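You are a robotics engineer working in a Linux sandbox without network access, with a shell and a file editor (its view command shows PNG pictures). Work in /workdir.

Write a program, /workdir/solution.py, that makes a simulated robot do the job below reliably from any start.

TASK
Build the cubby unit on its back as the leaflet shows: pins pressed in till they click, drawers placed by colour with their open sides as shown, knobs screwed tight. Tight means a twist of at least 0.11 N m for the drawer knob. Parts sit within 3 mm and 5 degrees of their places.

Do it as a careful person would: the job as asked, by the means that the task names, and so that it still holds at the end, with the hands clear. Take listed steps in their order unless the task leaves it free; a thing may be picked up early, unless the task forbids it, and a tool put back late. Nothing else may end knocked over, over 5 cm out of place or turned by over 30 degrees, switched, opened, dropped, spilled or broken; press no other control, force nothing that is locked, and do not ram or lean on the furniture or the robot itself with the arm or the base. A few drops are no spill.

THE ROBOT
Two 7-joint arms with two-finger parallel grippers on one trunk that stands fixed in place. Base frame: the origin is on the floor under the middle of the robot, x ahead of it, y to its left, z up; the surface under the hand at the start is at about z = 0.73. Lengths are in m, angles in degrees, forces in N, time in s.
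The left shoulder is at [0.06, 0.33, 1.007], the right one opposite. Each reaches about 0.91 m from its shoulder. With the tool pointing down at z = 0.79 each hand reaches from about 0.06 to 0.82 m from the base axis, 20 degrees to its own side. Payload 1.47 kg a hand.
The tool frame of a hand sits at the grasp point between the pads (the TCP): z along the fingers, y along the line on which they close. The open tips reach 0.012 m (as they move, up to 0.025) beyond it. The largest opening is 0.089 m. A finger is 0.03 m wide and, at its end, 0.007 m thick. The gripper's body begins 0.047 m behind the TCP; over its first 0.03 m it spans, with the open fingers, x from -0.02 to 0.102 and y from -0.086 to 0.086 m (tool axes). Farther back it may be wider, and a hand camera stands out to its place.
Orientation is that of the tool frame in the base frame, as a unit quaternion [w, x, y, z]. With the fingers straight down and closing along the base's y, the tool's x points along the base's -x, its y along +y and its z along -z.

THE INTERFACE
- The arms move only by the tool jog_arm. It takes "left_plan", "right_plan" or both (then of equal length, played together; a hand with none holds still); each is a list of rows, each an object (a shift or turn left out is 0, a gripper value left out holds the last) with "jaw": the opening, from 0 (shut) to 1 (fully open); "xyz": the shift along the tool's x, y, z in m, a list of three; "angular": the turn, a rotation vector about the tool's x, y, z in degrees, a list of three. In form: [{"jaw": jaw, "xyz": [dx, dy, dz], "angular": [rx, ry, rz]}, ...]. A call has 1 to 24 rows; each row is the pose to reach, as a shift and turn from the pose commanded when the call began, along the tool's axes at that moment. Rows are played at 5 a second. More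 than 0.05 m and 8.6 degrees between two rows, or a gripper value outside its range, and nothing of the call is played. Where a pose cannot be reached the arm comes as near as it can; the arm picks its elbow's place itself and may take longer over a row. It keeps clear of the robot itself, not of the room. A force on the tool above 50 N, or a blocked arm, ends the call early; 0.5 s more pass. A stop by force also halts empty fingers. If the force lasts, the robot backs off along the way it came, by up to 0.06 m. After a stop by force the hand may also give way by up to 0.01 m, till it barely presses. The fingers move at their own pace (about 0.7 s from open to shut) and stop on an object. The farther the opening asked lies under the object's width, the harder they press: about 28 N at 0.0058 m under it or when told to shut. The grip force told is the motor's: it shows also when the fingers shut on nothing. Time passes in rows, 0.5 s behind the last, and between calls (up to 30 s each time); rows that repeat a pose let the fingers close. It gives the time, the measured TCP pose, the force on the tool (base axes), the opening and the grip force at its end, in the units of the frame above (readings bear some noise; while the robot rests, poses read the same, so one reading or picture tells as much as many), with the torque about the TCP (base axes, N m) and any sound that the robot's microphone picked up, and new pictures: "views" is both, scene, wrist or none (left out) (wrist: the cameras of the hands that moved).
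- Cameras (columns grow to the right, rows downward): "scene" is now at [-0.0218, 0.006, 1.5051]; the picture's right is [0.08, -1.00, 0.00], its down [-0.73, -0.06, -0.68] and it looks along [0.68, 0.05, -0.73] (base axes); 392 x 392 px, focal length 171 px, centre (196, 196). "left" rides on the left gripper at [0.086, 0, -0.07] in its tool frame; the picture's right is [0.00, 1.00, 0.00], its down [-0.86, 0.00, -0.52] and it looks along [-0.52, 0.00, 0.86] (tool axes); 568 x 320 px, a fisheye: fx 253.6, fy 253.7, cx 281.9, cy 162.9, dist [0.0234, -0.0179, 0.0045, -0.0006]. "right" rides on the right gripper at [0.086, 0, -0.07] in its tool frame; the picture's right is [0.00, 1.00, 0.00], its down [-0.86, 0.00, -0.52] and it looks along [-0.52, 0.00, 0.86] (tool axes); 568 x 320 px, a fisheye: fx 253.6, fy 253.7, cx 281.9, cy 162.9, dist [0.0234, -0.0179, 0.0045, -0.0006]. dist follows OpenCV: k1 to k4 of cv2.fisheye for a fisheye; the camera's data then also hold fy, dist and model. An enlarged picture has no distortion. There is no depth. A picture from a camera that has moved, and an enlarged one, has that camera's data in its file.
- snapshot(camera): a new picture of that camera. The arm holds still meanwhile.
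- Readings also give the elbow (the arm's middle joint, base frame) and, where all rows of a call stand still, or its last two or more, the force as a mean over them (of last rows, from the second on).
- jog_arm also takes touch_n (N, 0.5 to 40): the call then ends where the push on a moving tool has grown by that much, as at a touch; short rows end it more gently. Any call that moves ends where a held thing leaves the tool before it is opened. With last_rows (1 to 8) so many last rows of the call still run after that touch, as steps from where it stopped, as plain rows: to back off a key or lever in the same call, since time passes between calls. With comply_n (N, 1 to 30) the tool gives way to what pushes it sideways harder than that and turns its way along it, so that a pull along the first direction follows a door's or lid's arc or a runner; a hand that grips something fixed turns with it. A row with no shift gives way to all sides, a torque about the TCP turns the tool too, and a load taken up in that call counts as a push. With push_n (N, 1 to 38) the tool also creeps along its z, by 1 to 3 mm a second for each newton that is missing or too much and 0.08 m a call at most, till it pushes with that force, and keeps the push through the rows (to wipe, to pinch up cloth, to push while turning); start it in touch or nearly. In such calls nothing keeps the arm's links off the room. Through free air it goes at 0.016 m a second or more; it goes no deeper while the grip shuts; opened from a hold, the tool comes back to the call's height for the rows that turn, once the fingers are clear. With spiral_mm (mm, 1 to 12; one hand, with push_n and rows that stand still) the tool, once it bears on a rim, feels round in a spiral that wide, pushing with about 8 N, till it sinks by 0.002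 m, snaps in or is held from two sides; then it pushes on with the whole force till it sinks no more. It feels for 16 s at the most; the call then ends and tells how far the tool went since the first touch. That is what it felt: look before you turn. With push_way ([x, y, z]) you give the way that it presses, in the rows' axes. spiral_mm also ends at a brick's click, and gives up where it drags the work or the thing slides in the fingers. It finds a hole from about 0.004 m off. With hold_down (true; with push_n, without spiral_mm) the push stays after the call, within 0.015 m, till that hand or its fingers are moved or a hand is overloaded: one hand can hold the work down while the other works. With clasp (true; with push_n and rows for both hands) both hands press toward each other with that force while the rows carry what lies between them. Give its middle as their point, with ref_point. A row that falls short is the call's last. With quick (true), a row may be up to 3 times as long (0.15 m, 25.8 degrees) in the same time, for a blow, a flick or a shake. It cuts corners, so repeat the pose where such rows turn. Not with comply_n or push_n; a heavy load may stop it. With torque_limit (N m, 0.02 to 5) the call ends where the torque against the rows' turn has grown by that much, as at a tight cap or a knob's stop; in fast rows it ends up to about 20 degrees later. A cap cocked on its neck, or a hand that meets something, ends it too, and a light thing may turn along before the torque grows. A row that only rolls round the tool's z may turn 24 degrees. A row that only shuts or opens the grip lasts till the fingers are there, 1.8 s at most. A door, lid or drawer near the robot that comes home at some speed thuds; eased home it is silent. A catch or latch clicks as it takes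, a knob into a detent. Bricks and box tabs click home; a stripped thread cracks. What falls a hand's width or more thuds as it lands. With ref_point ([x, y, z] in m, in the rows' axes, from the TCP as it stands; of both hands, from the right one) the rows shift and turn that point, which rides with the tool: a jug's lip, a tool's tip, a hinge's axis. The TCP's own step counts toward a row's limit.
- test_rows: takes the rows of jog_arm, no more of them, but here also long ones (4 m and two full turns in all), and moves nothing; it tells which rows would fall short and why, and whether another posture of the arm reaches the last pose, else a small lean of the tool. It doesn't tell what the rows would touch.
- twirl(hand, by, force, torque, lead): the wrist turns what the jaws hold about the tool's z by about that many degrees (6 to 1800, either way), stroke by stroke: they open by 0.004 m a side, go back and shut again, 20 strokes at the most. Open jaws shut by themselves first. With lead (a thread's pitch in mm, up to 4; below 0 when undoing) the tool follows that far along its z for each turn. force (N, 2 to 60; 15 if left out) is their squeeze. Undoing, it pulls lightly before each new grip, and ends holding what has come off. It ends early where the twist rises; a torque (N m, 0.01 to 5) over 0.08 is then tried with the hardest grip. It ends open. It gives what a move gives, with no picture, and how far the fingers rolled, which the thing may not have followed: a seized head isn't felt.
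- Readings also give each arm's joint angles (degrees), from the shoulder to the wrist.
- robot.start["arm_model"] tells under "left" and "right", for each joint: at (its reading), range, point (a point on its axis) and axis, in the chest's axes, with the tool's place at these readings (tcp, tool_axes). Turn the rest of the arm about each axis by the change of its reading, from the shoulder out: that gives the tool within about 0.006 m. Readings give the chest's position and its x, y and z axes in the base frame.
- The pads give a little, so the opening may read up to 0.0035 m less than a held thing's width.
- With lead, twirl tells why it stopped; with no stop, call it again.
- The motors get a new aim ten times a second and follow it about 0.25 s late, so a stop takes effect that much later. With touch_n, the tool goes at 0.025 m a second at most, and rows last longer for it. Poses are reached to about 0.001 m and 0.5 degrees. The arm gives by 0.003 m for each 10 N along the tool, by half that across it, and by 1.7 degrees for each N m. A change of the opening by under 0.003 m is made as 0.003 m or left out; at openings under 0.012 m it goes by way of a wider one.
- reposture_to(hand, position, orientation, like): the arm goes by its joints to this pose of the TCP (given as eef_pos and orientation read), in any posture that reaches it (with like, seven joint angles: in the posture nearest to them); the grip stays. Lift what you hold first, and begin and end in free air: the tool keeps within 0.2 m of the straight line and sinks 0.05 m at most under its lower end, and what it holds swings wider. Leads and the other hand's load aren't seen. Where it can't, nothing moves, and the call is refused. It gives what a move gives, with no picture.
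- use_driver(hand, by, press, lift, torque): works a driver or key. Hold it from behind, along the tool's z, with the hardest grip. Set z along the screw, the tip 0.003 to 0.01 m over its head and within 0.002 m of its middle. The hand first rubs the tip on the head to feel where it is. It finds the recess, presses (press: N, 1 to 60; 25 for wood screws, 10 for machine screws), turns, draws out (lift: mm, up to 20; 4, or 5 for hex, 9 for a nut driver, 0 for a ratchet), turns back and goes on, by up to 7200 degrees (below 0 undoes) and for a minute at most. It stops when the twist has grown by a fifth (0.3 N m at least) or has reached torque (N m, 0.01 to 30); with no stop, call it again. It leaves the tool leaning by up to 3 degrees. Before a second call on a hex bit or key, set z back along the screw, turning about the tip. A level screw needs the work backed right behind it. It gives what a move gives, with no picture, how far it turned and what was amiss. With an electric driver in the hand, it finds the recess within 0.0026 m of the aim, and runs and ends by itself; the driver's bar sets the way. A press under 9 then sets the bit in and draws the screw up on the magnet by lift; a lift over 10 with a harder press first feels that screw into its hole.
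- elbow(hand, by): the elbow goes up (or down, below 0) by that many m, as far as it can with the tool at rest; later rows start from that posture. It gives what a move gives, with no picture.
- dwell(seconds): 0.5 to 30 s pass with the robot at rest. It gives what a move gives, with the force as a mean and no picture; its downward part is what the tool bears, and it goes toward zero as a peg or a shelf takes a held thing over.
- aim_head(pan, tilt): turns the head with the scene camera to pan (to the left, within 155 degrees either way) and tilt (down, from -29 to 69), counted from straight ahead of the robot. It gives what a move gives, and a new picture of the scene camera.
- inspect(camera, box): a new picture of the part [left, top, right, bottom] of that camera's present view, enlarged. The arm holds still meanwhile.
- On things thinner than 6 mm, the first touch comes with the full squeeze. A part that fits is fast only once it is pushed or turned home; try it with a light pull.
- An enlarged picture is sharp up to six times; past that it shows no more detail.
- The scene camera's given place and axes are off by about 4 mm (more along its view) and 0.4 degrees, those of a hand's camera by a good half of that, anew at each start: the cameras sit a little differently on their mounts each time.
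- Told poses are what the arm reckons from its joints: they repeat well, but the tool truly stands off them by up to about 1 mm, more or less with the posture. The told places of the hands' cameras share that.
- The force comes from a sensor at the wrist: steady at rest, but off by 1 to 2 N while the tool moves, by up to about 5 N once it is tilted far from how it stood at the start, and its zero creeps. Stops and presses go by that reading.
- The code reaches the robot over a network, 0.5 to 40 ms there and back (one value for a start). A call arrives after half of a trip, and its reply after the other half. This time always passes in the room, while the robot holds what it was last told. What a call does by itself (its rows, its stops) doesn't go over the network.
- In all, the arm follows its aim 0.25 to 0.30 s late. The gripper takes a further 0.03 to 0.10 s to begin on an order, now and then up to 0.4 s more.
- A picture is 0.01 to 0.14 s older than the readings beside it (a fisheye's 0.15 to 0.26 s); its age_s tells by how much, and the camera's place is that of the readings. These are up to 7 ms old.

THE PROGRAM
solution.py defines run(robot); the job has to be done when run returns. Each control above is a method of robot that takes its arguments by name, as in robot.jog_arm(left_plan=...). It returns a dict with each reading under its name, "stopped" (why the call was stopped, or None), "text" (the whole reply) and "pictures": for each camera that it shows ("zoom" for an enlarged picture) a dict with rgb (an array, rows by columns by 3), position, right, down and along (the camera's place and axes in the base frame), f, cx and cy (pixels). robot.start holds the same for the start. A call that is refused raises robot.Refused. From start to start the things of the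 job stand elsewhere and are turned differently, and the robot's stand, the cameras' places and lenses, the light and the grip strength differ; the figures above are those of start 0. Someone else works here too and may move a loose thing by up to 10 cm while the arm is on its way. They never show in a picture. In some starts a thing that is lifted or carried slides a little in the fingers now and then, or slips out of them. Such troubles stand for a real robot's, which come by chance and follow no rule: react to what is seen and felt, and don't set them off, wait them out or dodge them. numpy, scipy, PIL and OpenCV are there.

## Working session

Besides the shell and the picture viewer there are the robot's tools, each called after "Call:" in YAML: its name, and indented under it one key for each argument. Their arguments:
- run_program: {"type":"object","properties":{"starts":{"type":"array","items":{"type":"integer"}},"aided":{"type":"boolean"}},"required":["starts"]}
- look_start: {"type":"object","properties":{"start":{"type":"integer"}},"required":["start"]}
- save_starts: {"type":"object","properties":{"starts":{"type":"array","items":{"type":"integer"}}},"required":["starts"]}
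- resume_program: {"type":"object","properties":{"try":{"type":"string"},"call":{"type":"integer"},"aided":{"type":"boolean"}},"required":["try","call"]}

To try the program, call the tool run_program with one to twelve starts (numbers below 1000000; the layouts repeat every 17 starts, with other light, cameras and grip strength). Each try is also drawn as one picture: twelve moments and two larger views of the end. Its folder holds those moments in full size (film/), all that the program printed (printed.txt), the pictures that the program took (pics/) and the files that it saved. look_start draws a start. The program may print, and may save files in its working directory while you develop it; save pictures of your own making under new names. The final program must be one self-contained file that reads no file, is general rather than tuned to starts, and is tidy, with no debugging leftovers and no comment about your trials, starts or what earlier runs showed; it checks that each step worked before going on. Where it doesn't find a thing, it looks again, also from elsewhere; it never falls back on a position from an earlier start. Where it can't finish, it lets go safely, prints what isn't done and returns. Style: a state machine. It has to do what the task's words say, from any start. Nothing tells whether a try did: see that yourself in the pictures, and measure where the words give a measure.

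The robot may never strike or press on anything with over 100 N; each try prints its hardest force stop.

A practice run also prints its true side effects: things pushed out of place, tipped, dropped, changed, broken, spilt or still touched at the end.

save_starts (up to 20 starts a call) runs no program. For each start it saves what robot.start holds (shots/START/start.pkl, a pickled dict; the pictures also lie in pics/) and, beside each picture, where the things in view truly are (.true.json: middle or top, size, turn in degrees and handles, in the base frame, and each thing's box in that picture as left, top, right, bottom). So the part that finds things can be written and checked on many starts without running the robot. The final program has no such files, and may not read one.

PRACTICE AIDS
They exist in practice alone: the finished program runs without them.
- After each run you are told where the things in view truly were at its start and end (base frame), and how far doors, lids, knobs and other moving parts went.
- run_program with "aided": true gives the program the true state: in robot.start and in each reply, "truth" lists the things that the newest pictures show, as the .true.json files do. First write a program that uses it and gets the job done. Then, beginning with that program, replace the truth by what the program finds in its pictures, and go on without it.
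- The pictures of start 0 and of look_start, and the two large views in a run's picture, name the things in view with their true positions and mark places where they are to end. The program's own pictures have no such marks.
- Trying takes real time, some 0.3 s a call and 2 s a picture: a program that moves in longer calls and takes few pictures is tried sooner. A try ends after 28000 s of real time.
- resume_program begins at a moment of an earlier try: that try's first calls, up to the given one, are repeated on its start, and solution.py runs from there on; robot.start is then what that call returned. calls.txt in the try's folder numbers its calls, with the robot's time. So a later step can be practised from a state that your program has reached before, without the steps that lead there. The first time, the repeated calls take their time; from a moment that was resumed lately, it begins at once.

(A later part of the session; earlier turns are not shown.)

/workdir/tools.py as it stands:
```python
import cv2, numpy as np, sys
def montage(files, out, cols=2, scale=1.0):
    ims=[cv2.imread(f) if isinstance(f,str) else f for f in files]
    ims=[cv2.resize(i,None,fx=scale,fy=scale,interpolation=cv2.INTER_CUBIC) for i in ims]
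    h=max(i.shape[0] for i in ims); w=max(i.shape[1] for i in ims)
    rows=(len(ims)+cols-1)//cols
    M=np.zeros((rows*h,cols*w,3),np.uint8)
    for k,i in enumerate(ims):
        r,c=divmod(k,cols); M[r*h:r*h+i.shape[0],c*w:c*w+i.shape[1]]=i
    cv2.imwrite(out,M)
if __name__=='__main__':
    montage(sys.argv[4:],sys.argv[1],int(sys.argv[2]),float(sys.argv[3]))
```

View /workdir/tmp/a.png

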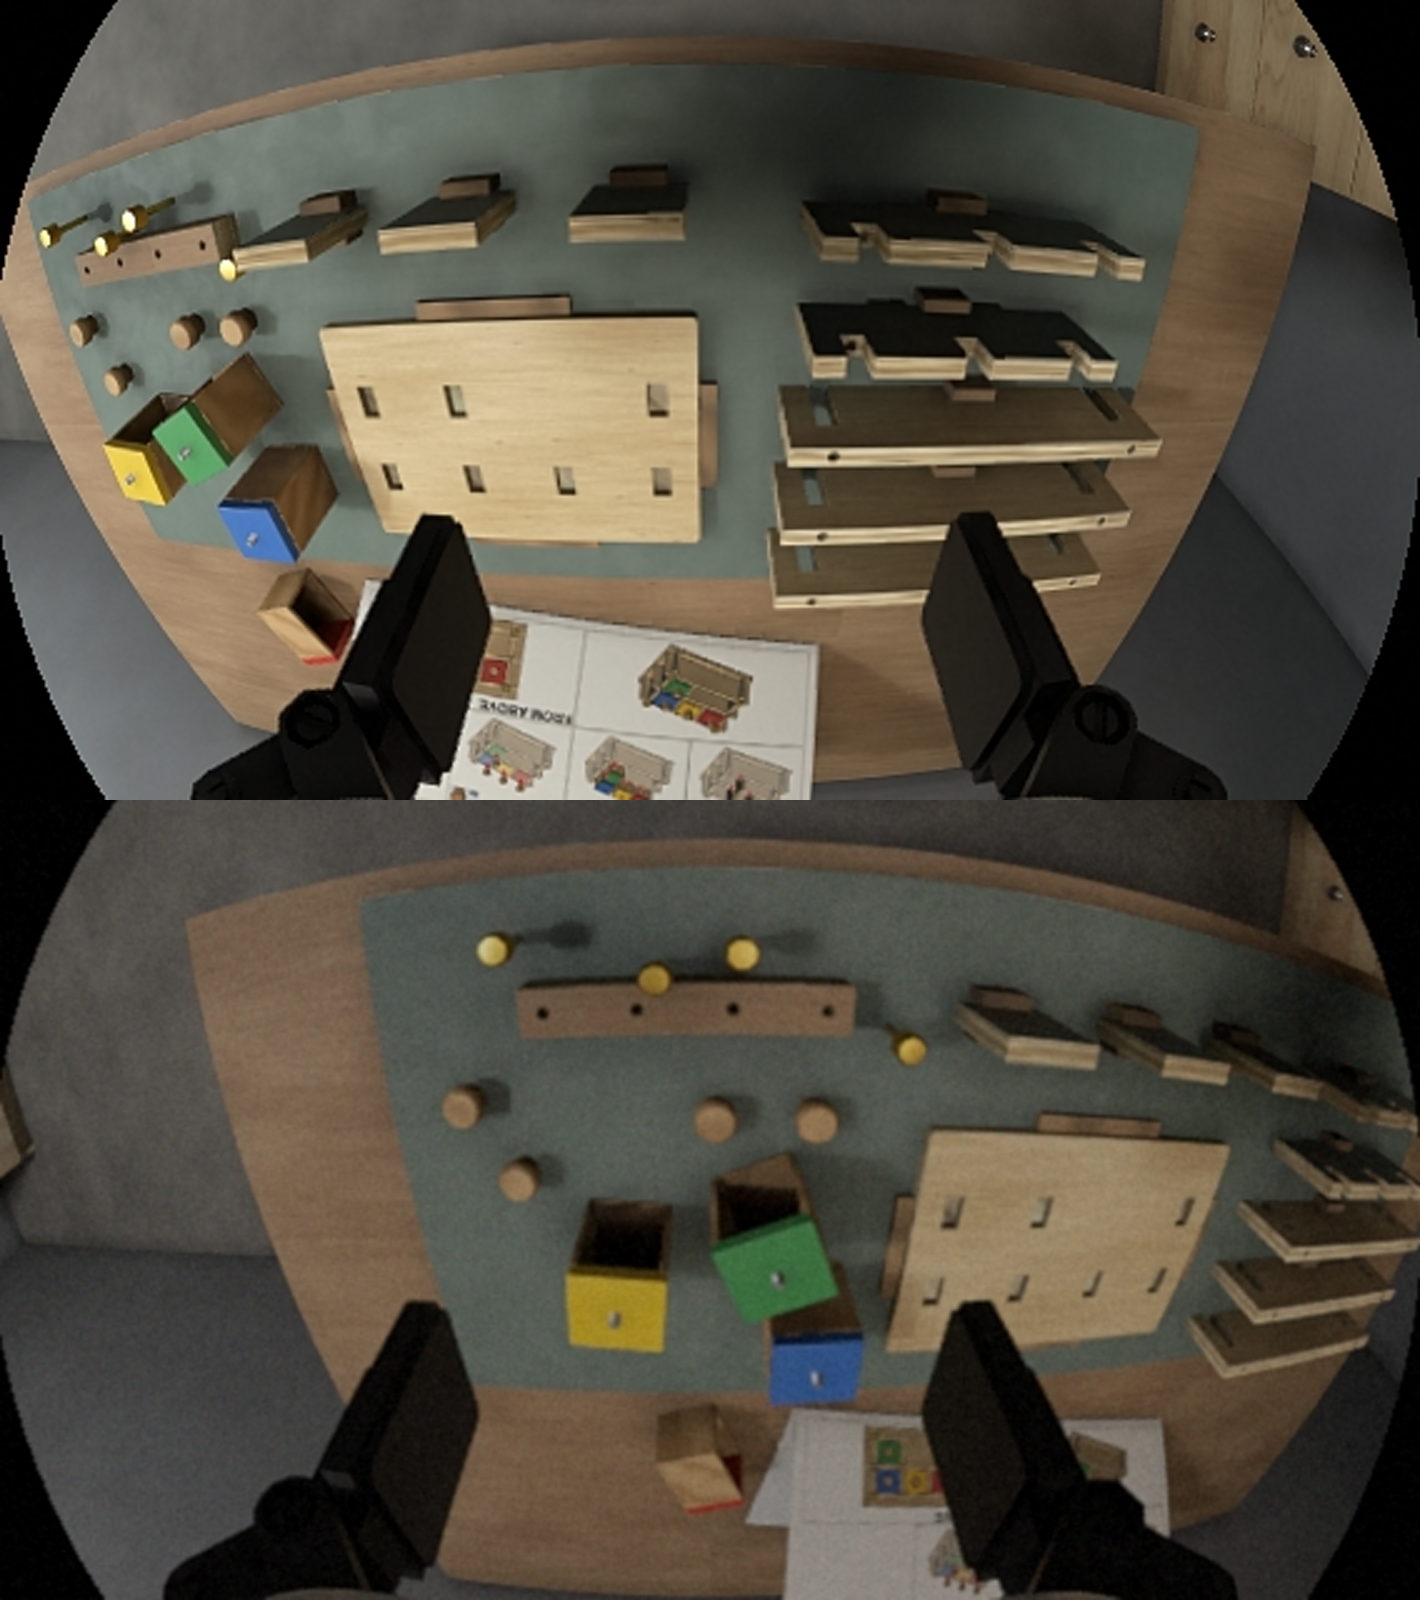

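View /workdir/tmp/b.png

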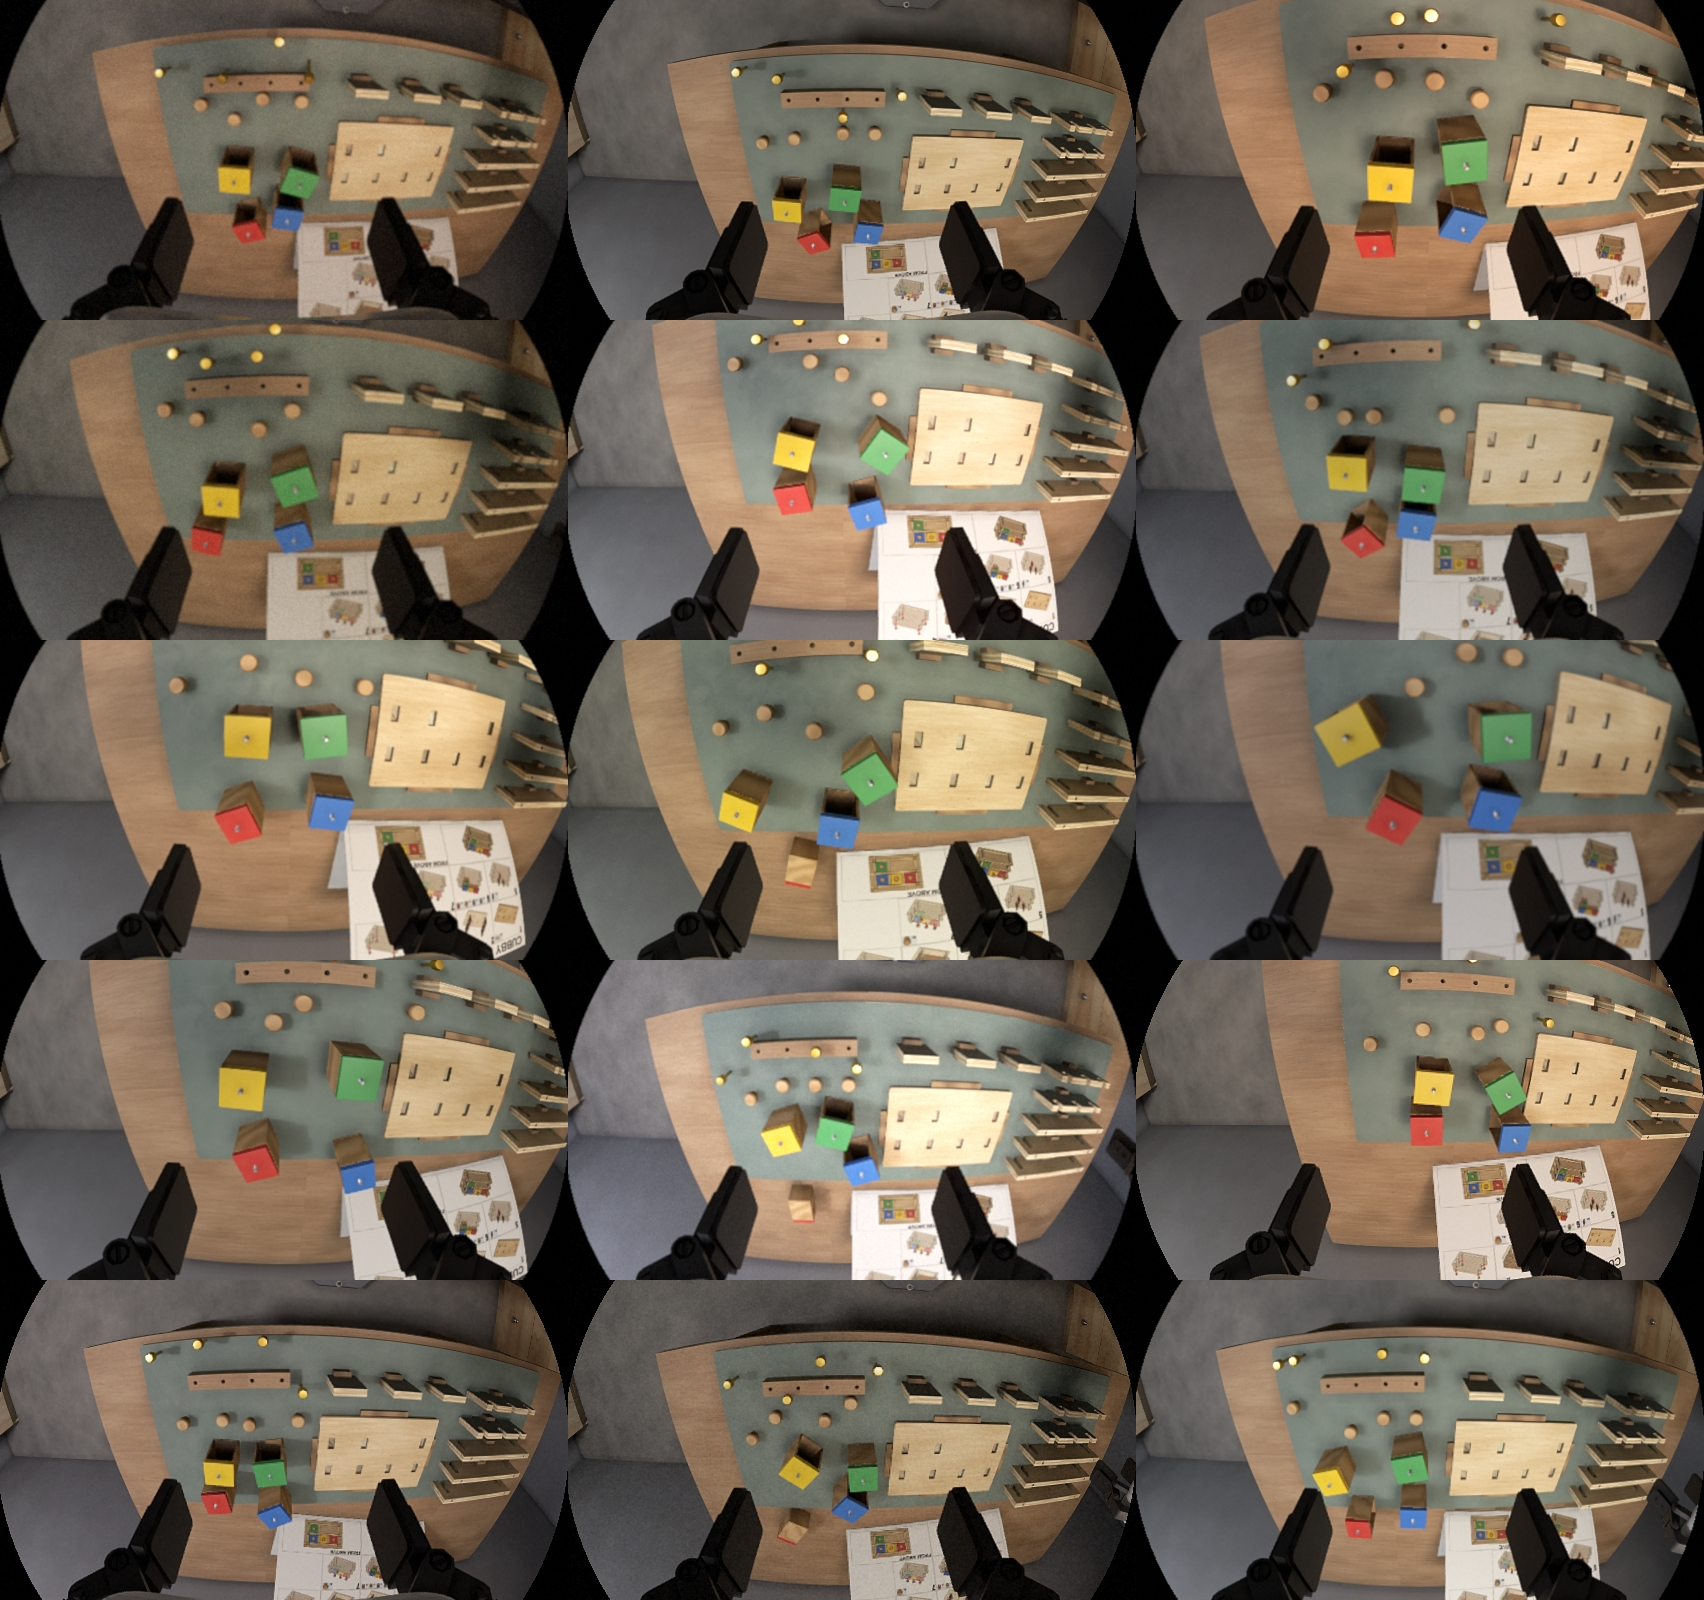

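```bash
cd /workdir; cat > base.py <<'E'
import numpy as np, cv2, pickle
from scipy.spatial.transform import Rotation as Rot
def quat2R(q): return Rot.from_quat([q[1],q[2],q[3],q[0]]).as_matrix()
def R2quat(R):
    q=Rot.from_matrix(R).as_quat(); return [float(q[3]),float(q[0]),float(q[1]),float(q[2])]
DOWN=np.array([[-1.,0,0],[0,1,0],[0,0,-1]])
def rz(a): return Rot.from_euler('z',a,degrees=True).as_matrix()
def ry(a): return Rot.from_euler('y',a,degrees=True).as_matrix()
def rx(a): return Rot.from_euler('x',a,degrees=True).as_matrix()
class Bot:
    def __init__(s,robot):
        s.r=robot; s.last=robot.start; s.n=0
    def pose(s,h): return np.array(s.last[h+'_eef_pos']),quat2R(s.last[h+'_orientation'])
    def call(s,name,**k):
        o=getattr(s.r,name)(**k)
        if 'left_eef_pos' in o: s.last=o
        return o
    def move(s,h,p,R=None,jaw=None,step=0.04,ang=8,hold=0,**k):
        while True:
            p0,R0=s.pose(h)
            if R is None: R=R0
            d=R0.T@(np.array(p)-p0); w=Rot.from_matrix(R0.T@R).as_rotvec(degrees=True)
            n=int(max(1,np.ceil(np.linalg.norm(d)/step),np.ceil(np.linalg.norm(w)/ang)))
            rows=[dict(xyz=list(map(float,d*i/n)),angular=list(map(float,w*i/n))) for i in range(1,min(n,24-hold)+1)]
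            rows+= [dict(rows[-1]) for _ in range(hold)]
            if jaw is not None:
                for r in rows: r['jaw']=jaw
            o=s.call('jog_arm',**{h+'_plan':rows},**k)
            if o['stopped']: print('stopped',o['stopped'])
            if n<=24-hold or o['stopped']: return o
    def snap(s,cam,name,box=None):
        o=s.call('snapshot',camera=cam) if box is None else s.call('inspect',camera=cam,box=box)
        pic=o['pictures'][cam if box is None else 'zoom']
        pickle.dump((pic,o.get('truth'),{k:v for k,v in s.last.items() if k not in('pictures','truth')}),open(name+'.pkl','wb'))
        cv2.imwrite(name+'.png',pic['rgb'][:,:,::-1])
        return pic
E
cat > ex.py <<'E'
def run(robot):
    b=Bot(robot)
    b.snap('scene','s_leaf',[160,125,240,205])
    b.snap('scene','s_all',[110,160,290,260])
    o=b.move('right',[0.40,-0.35,1.05],DOWN)
    print(o['text'])
    o=b.move('left',[0.62,0.0,1.0],ry(-25)@DOWN)
    print(o['text'])
    b.snap('left','l1')
    b.snap('left','l1z',[150,40,410,260])
    o=b.move('left',[0.66,0.0,0.98],ry(-15)@DOWN)
    b.snap('left','l2')
    o=b.move('left',[0.58,0.0,0.90],DOWN)
    b.snap('left','l3')
    o=b.move('left',[0.45,0.0,0.92],DOWN)
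    b.snap('left','l4')
    b.snap('left','l4z',[150,20,410,240])
    o=b.move('left',[0.38,0.27,0.92],DOWN)
    b.snap('left','l5')
    o=b.move('left',[0.28,0.27,0.84],ry(-25)@DOWN)
    b.snap('left','l6')
    o=b.move('left',[0.28,0.0,0.84],ry(-25)@DOWN)
    b.snap('left','l7')
    o=b.move('left',[0.35,0.3,1.0],DOWN)
    o=b.move('right',[0.3,-0.27,0.85],ry(-25)@DOWN)
    b.snap('right','r1')
    o=b.move('right',[0.55,-0.27,0.92],DOWN)
    b.snap('right','r2')
    print(o['text'])
E
cat base.py ex.py > solution.py
```

```text
(no output)
```

Call:
run_program:
  starts: [0]
  aided: true

```text
start 0: the program ran to its end; ended at 20 s after 24 calls; force stops 0; side effects: none; picture: runs/003_start0/film.png
truly, at the start (base frame, m): side panel middle [0.44, 0.27, 0.781], turned 0.0 degrees; side panel middle [0.5, 0.27, 0.781], turned 0.0 degrees; shelf board middle [0.56, 0.3, 0.777], turned -90.0 degrees; shelf board middle [0.62, 0.3, 0.777], turned -90.0 degrees; shelf board middle [0.68, 0.3, 0.777], turned -90.0 degrees; divider middle [0.43, 0.095, 0.781], turned 0.0 degrees; divider middle [0.43, 0.0, 0.781], turned 0.0 degrees; divider middle [0.43, -0.095, 0.781], turned 0.0 degrees; small red drawer middle [0.805, -0.258, 0.756], turned 91.0 degrees; small yellow drawer middle [0.58, -0.305, 0.786], turned -95.0 degrees; small blue drawer middle [0.627, -0.192, 0.786], turned 92.0 degrees; small green drawer middle [0.553, -0.22, 0.786], turned -68.0 degrees; drawer knob middle [0.495, -0.195, 0.753], turned -90.0 degrees; locking pin middle [0.443, -0.156, 0.766], turned -131.0 degrees; drawer knob middle [0.495, -0.251, 0.753], turned -90.0 degrees; locking pin middle [0.399, -0.24, 0.766], turned -117.0 degrees
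truly, at the end (base frame, m): side panel middle [0.44, 0.27, 0.781], turned 0.0 degrees; side panel middle [0.5, 0.27, 0.781], turned 0.0 degrees; shelf board middle [0.56, 0.3, 0.777], turned -90.0 degrees; shelf board middle [0.62, 0.3, 0.777], turned -90.0 degrees; shelf board middle [0.68, 0.3, 0.777], turned -90.0 degrees; divider middle [0.43, 0.095, 0.781], turned 0.0 degrees; divider middle [0.43, 0.0, 0.781], turned 0.0 degrees; divider middle [0.43, -0.095, 0.781], turned 0.0 degrees; small red drawer middle [0.805, -0.258, 0.756], turned 91.0 degrees; small yellow drawer middle [0.58, -0.305, 0.786], turned -95.0 degrees; small blue drawer middle [0.627, -0.192, 0.786], turned 92.0 degrees; small green drawer middle [0.553, -0.22, 0.786], turned -68.0 degrees; drawer knob middle [0.495, -0.195, 0.753], turned -90.0 degrees; locking pin middle [0.443, -0.156, 0.766], turned -131.0 degrees; drawer knob middle [0.495, -0.251, 0.753], turned -90.0 degrees; locking pin middle [0.399, -0.24, 0.766], turned -117.0 degrees
t: 1.2
left_eef_pos: [0.4444, 0.1298, 1.0198]
left_orientation: [0.0, -0.001, 1.0, 0.0]
left_contact_force: [-0.2, -0.1, 0.1]
left_moment: [0.02, -0.03, 0.0]
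left_grip_width: 0.0888
left_grasp_force: 0.1
left_joint angles: [49.7, -9.1, -20.7, 117.5, -3.4, 71.1, -149.6]
left_elbow: [0.0749, 0.3409, 1.3039]
right_eef_pos: [0.3996, -0.3494, 1.0506]
right_orientation: [0.003, 0.0, 1.0, 0.002]
right_contact_force: [0.0, 0.3, -0.1]
right_moment: [-0.03, 0.0, 0.0]
right_grip_width: 0.0888
right_grasp_force: 0.0
right_joint angles: [73.7, -54.6, -49.2, 125.9, -38.3, 95.0, -144.3]
right_elbow: [0.0371, -0.5509, 1.205]
right joints allow a turn about the tool's z of: [360.0, -70.0]
chest position: [-0.0001, 0.0003, 1.007]
chest axes: [[1.0, -0.0001, 0.0001], [0.0001, 1.0, -0.0001], [-0.0001, 0.0001, 1.0]]
head pan, tilt: [4.3, 47.2]
t: 3.8
left_eef_pos: [0.6196, 0.0006, 1.0004]
left_orientation: [0.216, 0.0, 0.976, -0.002]
left_contact_force: [0.8, 1.8, -0.7]
left_moment: [-0.24, 0.04, -0.13]
left_grip_width: 0.0888
left_grasp_force: 0.0
left_joint angles: [49.5, 20.0, -18.0, 94.5, -10.2, 45.8, -140.5]
left_elbow: [0.168, 0.2289, 1.2649]
right_eef_pos: [0.399, -0.3501, 1.0498]
right_orientation: [0.0, 0.0, 1.0, 0.0]
right_contact_force: [-0.1, 0.6, 0.0]
right_moment: [-0.08, -0.02, 0.0]
right_grip_width: 0.0888
right_grasp_force: 0.0
right_joint angles: [73.7, -54.5, -49.2, 125.9, -38.3, 95.2, -144.3]
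right_elbow: [0.0371, -0.5509, 1.205]
left joints allow a turn about the tool's z of: [40.0, -350.0]
chest position: [-0.0, 0.0002, 1.007]
chest axes: [[1.0, 0.0, 0.0], [0.0, 1.0, 0.0], [0.0, 0.0, 1.0]]
head pan, tilt: [4.3, 47.2]
t: 20.3
left_eef_pos: [0.35, 0.2991, 1.0019]
left_orientation: [0.003, 0.003, 1.0, 0.004]
left_contact_force: [0.0, 0.0, -0.1]
left_moment: [0.0, -0.01, 0.0]
left_grip_width: 0.0888
left_grasp_force: 0.1
left_joint angles: [65.4, -54.7, -41.7, 141.4, -33.5, 86.0, -139.4]
left_elbow: [0.0021, 0.5412, 1.2078]
right_eef_pos: [0.5501, -0.2702, 0.9196]
right_orientation: [-0.004, 0.001, 1.0, -0.002]
right_contact_force: [0.5, 0.3, -0.1]
right_moment: [-0.06, 0.04, 0.0]
right_grip_width: 0.0888
right_grasp_force: 0.0
right_joint angles: [116.1, -60.3, -83.5, 110.8, -59.9, 85.7, -132.6]
right_elbow: [0.218, -0.5329, 1.157]
right joints allow a turn about the tool's z of: [340.0, -50.0]
chest position: [0.0001, 0.0002, 1.007]
chest axes: [[1.0, 0.0001, -0.0001], [-0.0001, 1.0, 0.0], [0.0001, 0.0, 1.0]]
head pan, tilt: [4.3, 47.2]
```

```bash
cd /workdir/runs/003_start0; ls . pics film; cat calls.txt | head -30; python3 -c "
import cv2
for n in ['s_leaf','s_all','l1','l1z','l4z']: print(cv2.imread(n+'.png').shape)
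import pickle
p=pickle.load(open('l1z.pkl','rb'))[0]; print({k:v for k,v in p.items() if k!='rgb'})
"; python3 ../../tools.py ../../tmp/a.png 2 1.5 s_leaf.png s_all.png l1z.png l4z.png;  python3 ../../tools.py ../../tmp/b.png 2 1.6 l1.png l2.png l3.png l4.png l5.png l6.png l7.png r1.png r2.png
```

```text
.:
calls.txt
film
film.png
l1.pkl
l1.png
l1z.pkl
l1z.png
l2.pkl
l2.png
l3.pkl
l3.png
l4.pkl
l4.png
l4z.pkl
l4z.png
l5.pkl
l5.png
l6.pkl
l6.png
l7.pkl
l7.png
pics
printed.txt
r1.pkl
r1.png
r2.pkl
r2.png
s_all.pkl
s_all.png
s_leaf.pkl
s_leaf.png
solution.py

film:
00_0s.png
01_0s.png
02_7s.png
03_7s.png
04_7s.png
05_12s.png
06_12s.png
07_18s.png
08_18s.png
09_18s.png
10_20s.png
11_20s.png

pics:
000_left.json
000_left.png
000_right.json
000_right.png
000_scene.json
000_scene.png
001_zoom.json
001_zoom.png
002_zoom.json
002_zoom.png
005_left.json
005_left.png
006_zoom.json
006_zoom.png
008_left.json
008_left.png
011_left.json
011_left.png
013_left.json
013_left.png
014_zoom.json
014_zoom.png
016_left.json
016_left.png
019_left.json
019_left.png
021_left.json
021_left.png
025_right.json
025_right.png
027_right.json
027_right.png
1 0.0 s inspect
2 0.1 s inspect
3 1.2 s jog_arm
4 3.8 s jog_arm
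5 3.8 s snapshot
6 3.8 s inspect
7 4.9 s jog_arm
8 4.9 s snapshot
9 6.9 s jog_arm
10 6.9 s snapshot
11 8.3 s jog_arm
12 8.3 s snapshot
13 8.3 s inspect
14 10.3 s jog_arm
15 10.3 s snapshot
16 11.9 s jog_arm
17 11.9 s snapshot
18 14.1 s jog_arm
19 14.1 s snapshot
20 16.4 s jog_arm
21 18.3 s jog_arm
22 18.3 s snapshot
23 20.3 s jog_arm
24 20.3 s snapshot
(392, 392, 3)
(392, 392, 3)
(320, 568, 3)
(568, 568, 3)
(568, 568, 3)
{'position': array([5.1290e-01, 5.0000e-04, 1.0285e+00]), 'right': array([ 0.0017,  1.    , -0.0029]), 'down': array([0.56  , 0.0014, 0.8286]), 'along': array([ 0.8286, -0.0029, -0.56  ]), 'f': 463.8, 'cx': 288.9, 'cy': 315.7, 'age_s': 0.2}
```

View /workdir/tmp/a.png

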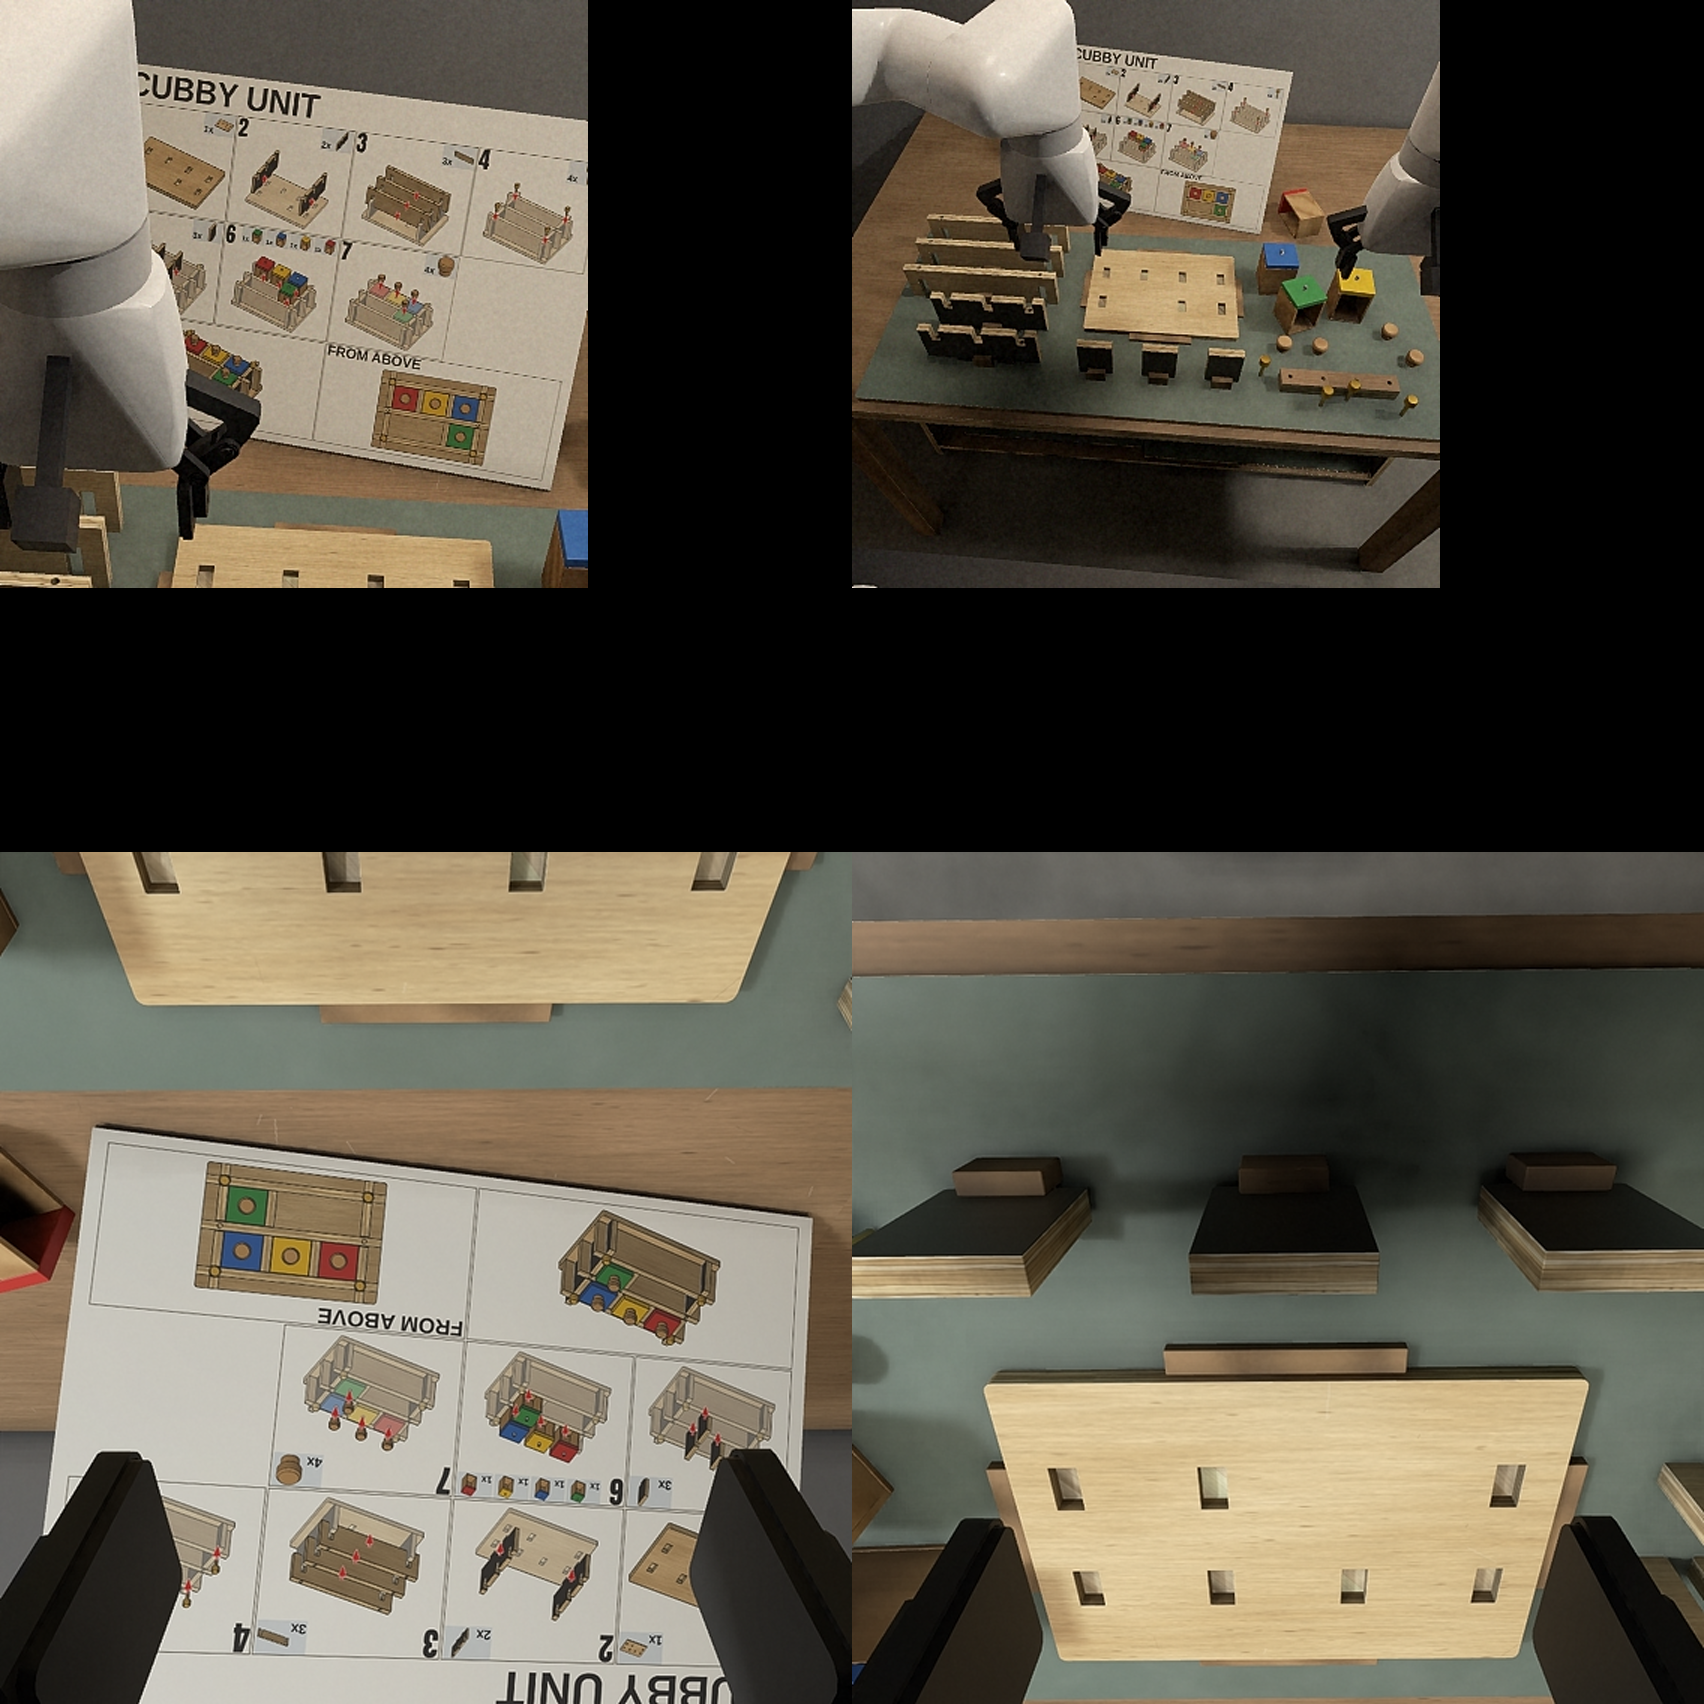

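View /workdir/tmp/b.png

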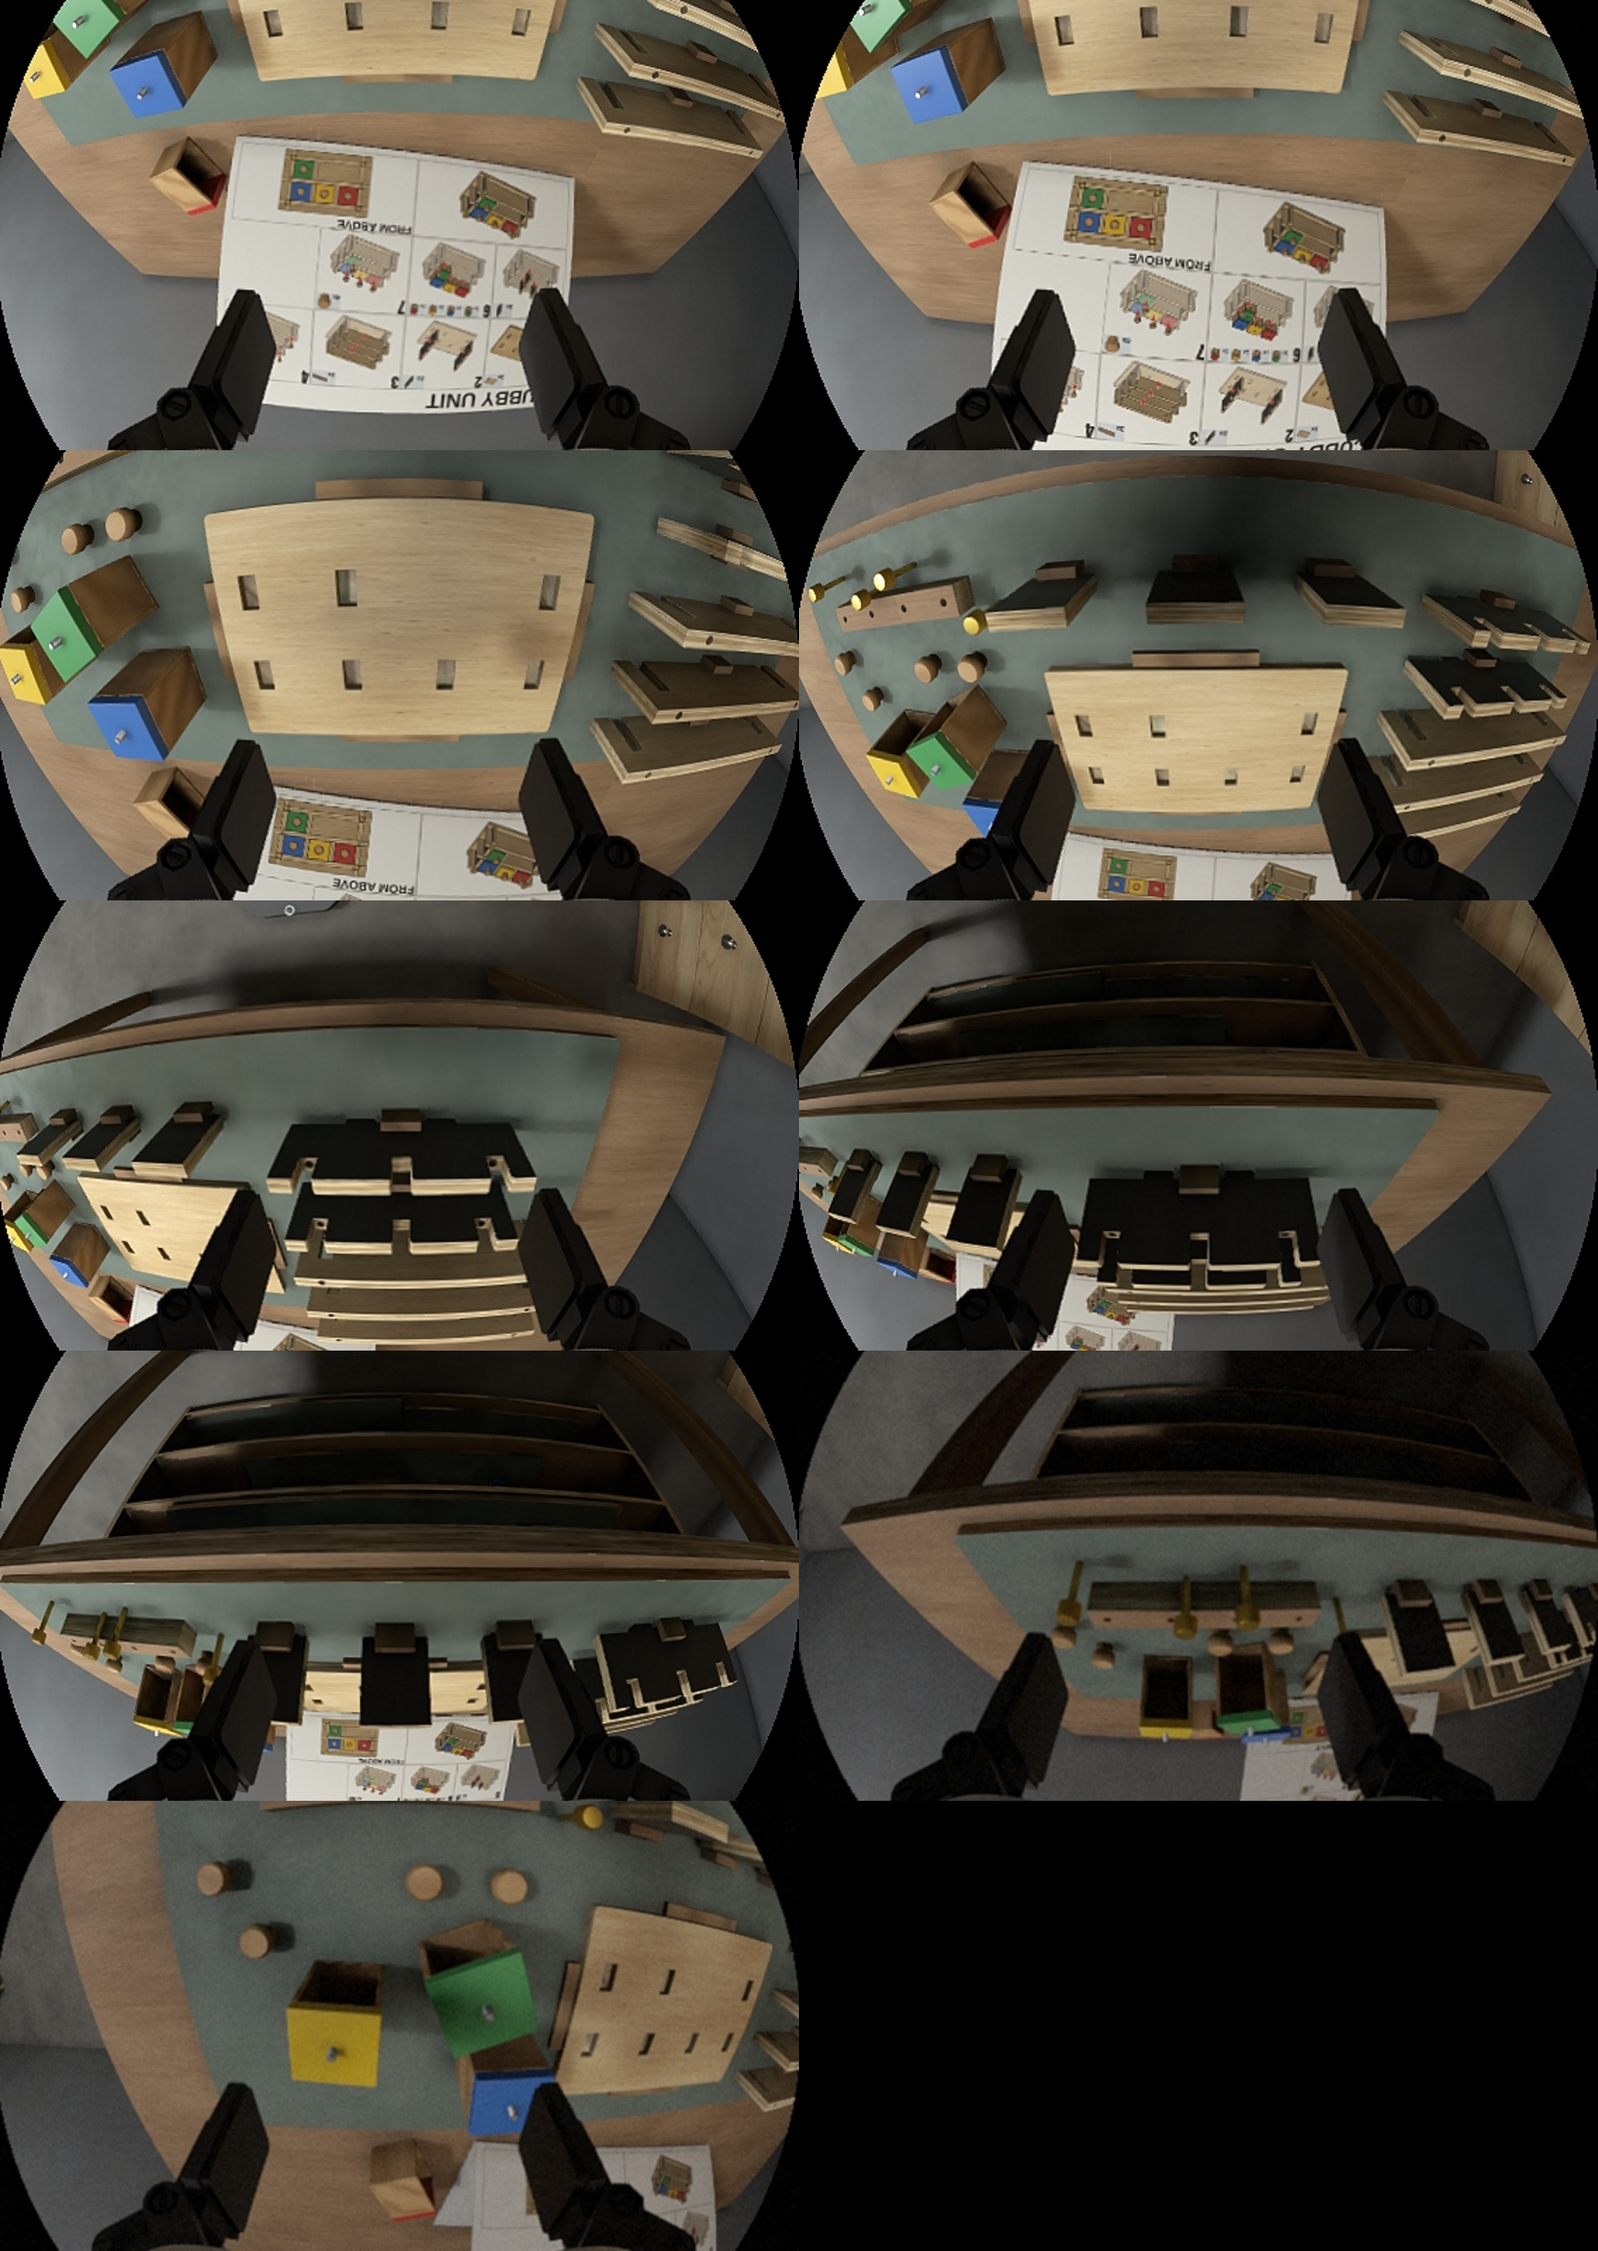

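```bash
cd /workdir; cat > ex.py <<'E'
def run(robot):
    b=Bot(robot)
    o=b.move('right',[0.40,-0.35,1.05],DOWN)
    o=b.move('left',[0.62,0.0,1.0],ry(-25)@DOWN)
    for n,(x,y) in dict(s6=(323,195),fin=(355,145),ab=(232,130),s5=(378,192),s7=(260,190),s3=(255,245),s2=(318,245)).items():
        b.snap('left',n,[x-36,y-36,x+36,y+36])
    o=b.move('left',[0.35,0.35,1.1],DOWN)
    b.snap('scene','s_leaf',[165,128,232,195])
    b.snap('scene','s_l',[120,180,180,240])
    b.snap('scene','s_m',[175,185,235,245])
E
cat base.py ex.py > solution.py
```

```text
(no output)
```

Call:
run_program:
  starts: [0]

```text
start 0: the program ran to its end; ended at 6 s after 13 calls; force stops 0; side effects: none; picture: runs/004_start0/film.png
truly, at the start (base frame, m): side panel middle [0.44, 0.27, 0.781], turned 0.0 degrees; side panel middle [0.5, 0.27, 0.781], turned 0.0 degrees; shelf board middle [0.56, 0.3, 0.777], turned -90.0 degrees; shelf board middle [0.62, 0.3, 0.777], turned -90.0 degrees; shelf board middle [0.68, 0.3, 0.777], turned -90.0 degrees; divider middle [0.43, 0.095, 0.781], turned 0.0 degrees; divider middle [0.43, 0.0, 0.781], turned 0.0 degrees; divider middle [0.43, -0.095, 0.781], turned 0.0 degrees; small red drawer middle [0.805, -0.258, 0.756], turned 91.0 degrees; small yellow drawer middle [0.58, -0.305, 0.786], turned -95.0 degrees; small blue drawer middle [0.627, -0.192, 0.786], turned 92.0 degrees; small green drawer middle [0.553, -0.22, 0.786], turned -68.0 degrees; drawer knob middle [0.495, -0.195, 0.753], turned -90.0 degrees; locking pin middle [0.443, -0.156, 0.766], turned -131.0 degrees; drawer knob middle [0.495, -0.251, 0.753], turned -90.0 degrees; locking pin middle [0.399, -0.24, 0.766], turned -117.0 degrees
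truly, at the end (base frame, m): side panel middle [0.44, 0.27, 0.781], turned 0.0 degrees; side panel middle [0.5, 0.27, 0.781], turned 0.0 degrees; shelf board middle [0.56, 0.3, 0.777], turned -90.0 degrees; shelf board middle [0.62, 0.3, 0.777], turned -90.0 degrees; shelf board middle [0.68, 0.3, 0.777], turned -90.0 degrees; divider middle [0.43, 0.095, 0.781], turned 0.0 degrees; divider middle [0.43, 0.0, 0.781], turned 0.0 degrees; divider middle [0.43, -0.095, 0.781], turned 0.0 degrees; small red drawer middle [0.805, -0.258, 0.756], turned 91.0 degrees; small yellow drawer middle [0.58, -0.305, 0.786], turned -95.0 degrees; small blue drawer middle [0.627, -0.192, 0.786], turned 92.0 degrees; small green drawer middle [0.553, -0.22, 0.786], turned -68.0 degrees; drawer knob middle [0.495, -0.195, 0.753], turned -90.0 degrees; locking pin middle [0.443, -0.156, 0.766], turned -131.0 degrees; drawer knob middle [0.495, -0.251, 0.753], turned -90.0 degrees; locking pin middle [0.399, -0.24, 0.766], turned -117.0 degrees
```

```bash
cd /workdir/runs/004_start0; python3 - <<'E'
import sys; sys.path.insert(0,'/workdir')
import cv2
from tools import montage
ims=[cv2.imread(n+'.png')[::-1,::-1].copy() for n in ['s2','s3','s5','s6','s7','fin']]
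montage(ims,'/workdir/tmp/a.png',3,1.0)
ims=[cv2.imread('ab.png')[::-1,::-1].copy()]+[cv2.resize(cv2.imread(n+'.png'),(568,568),interpolation=cv2.INTER_CUBIC) for n in ['s_leaf','s_l']]
montage(ims,'/workdir/tmp/b.png',3,1.0)
E
```

```text
(no output)
```

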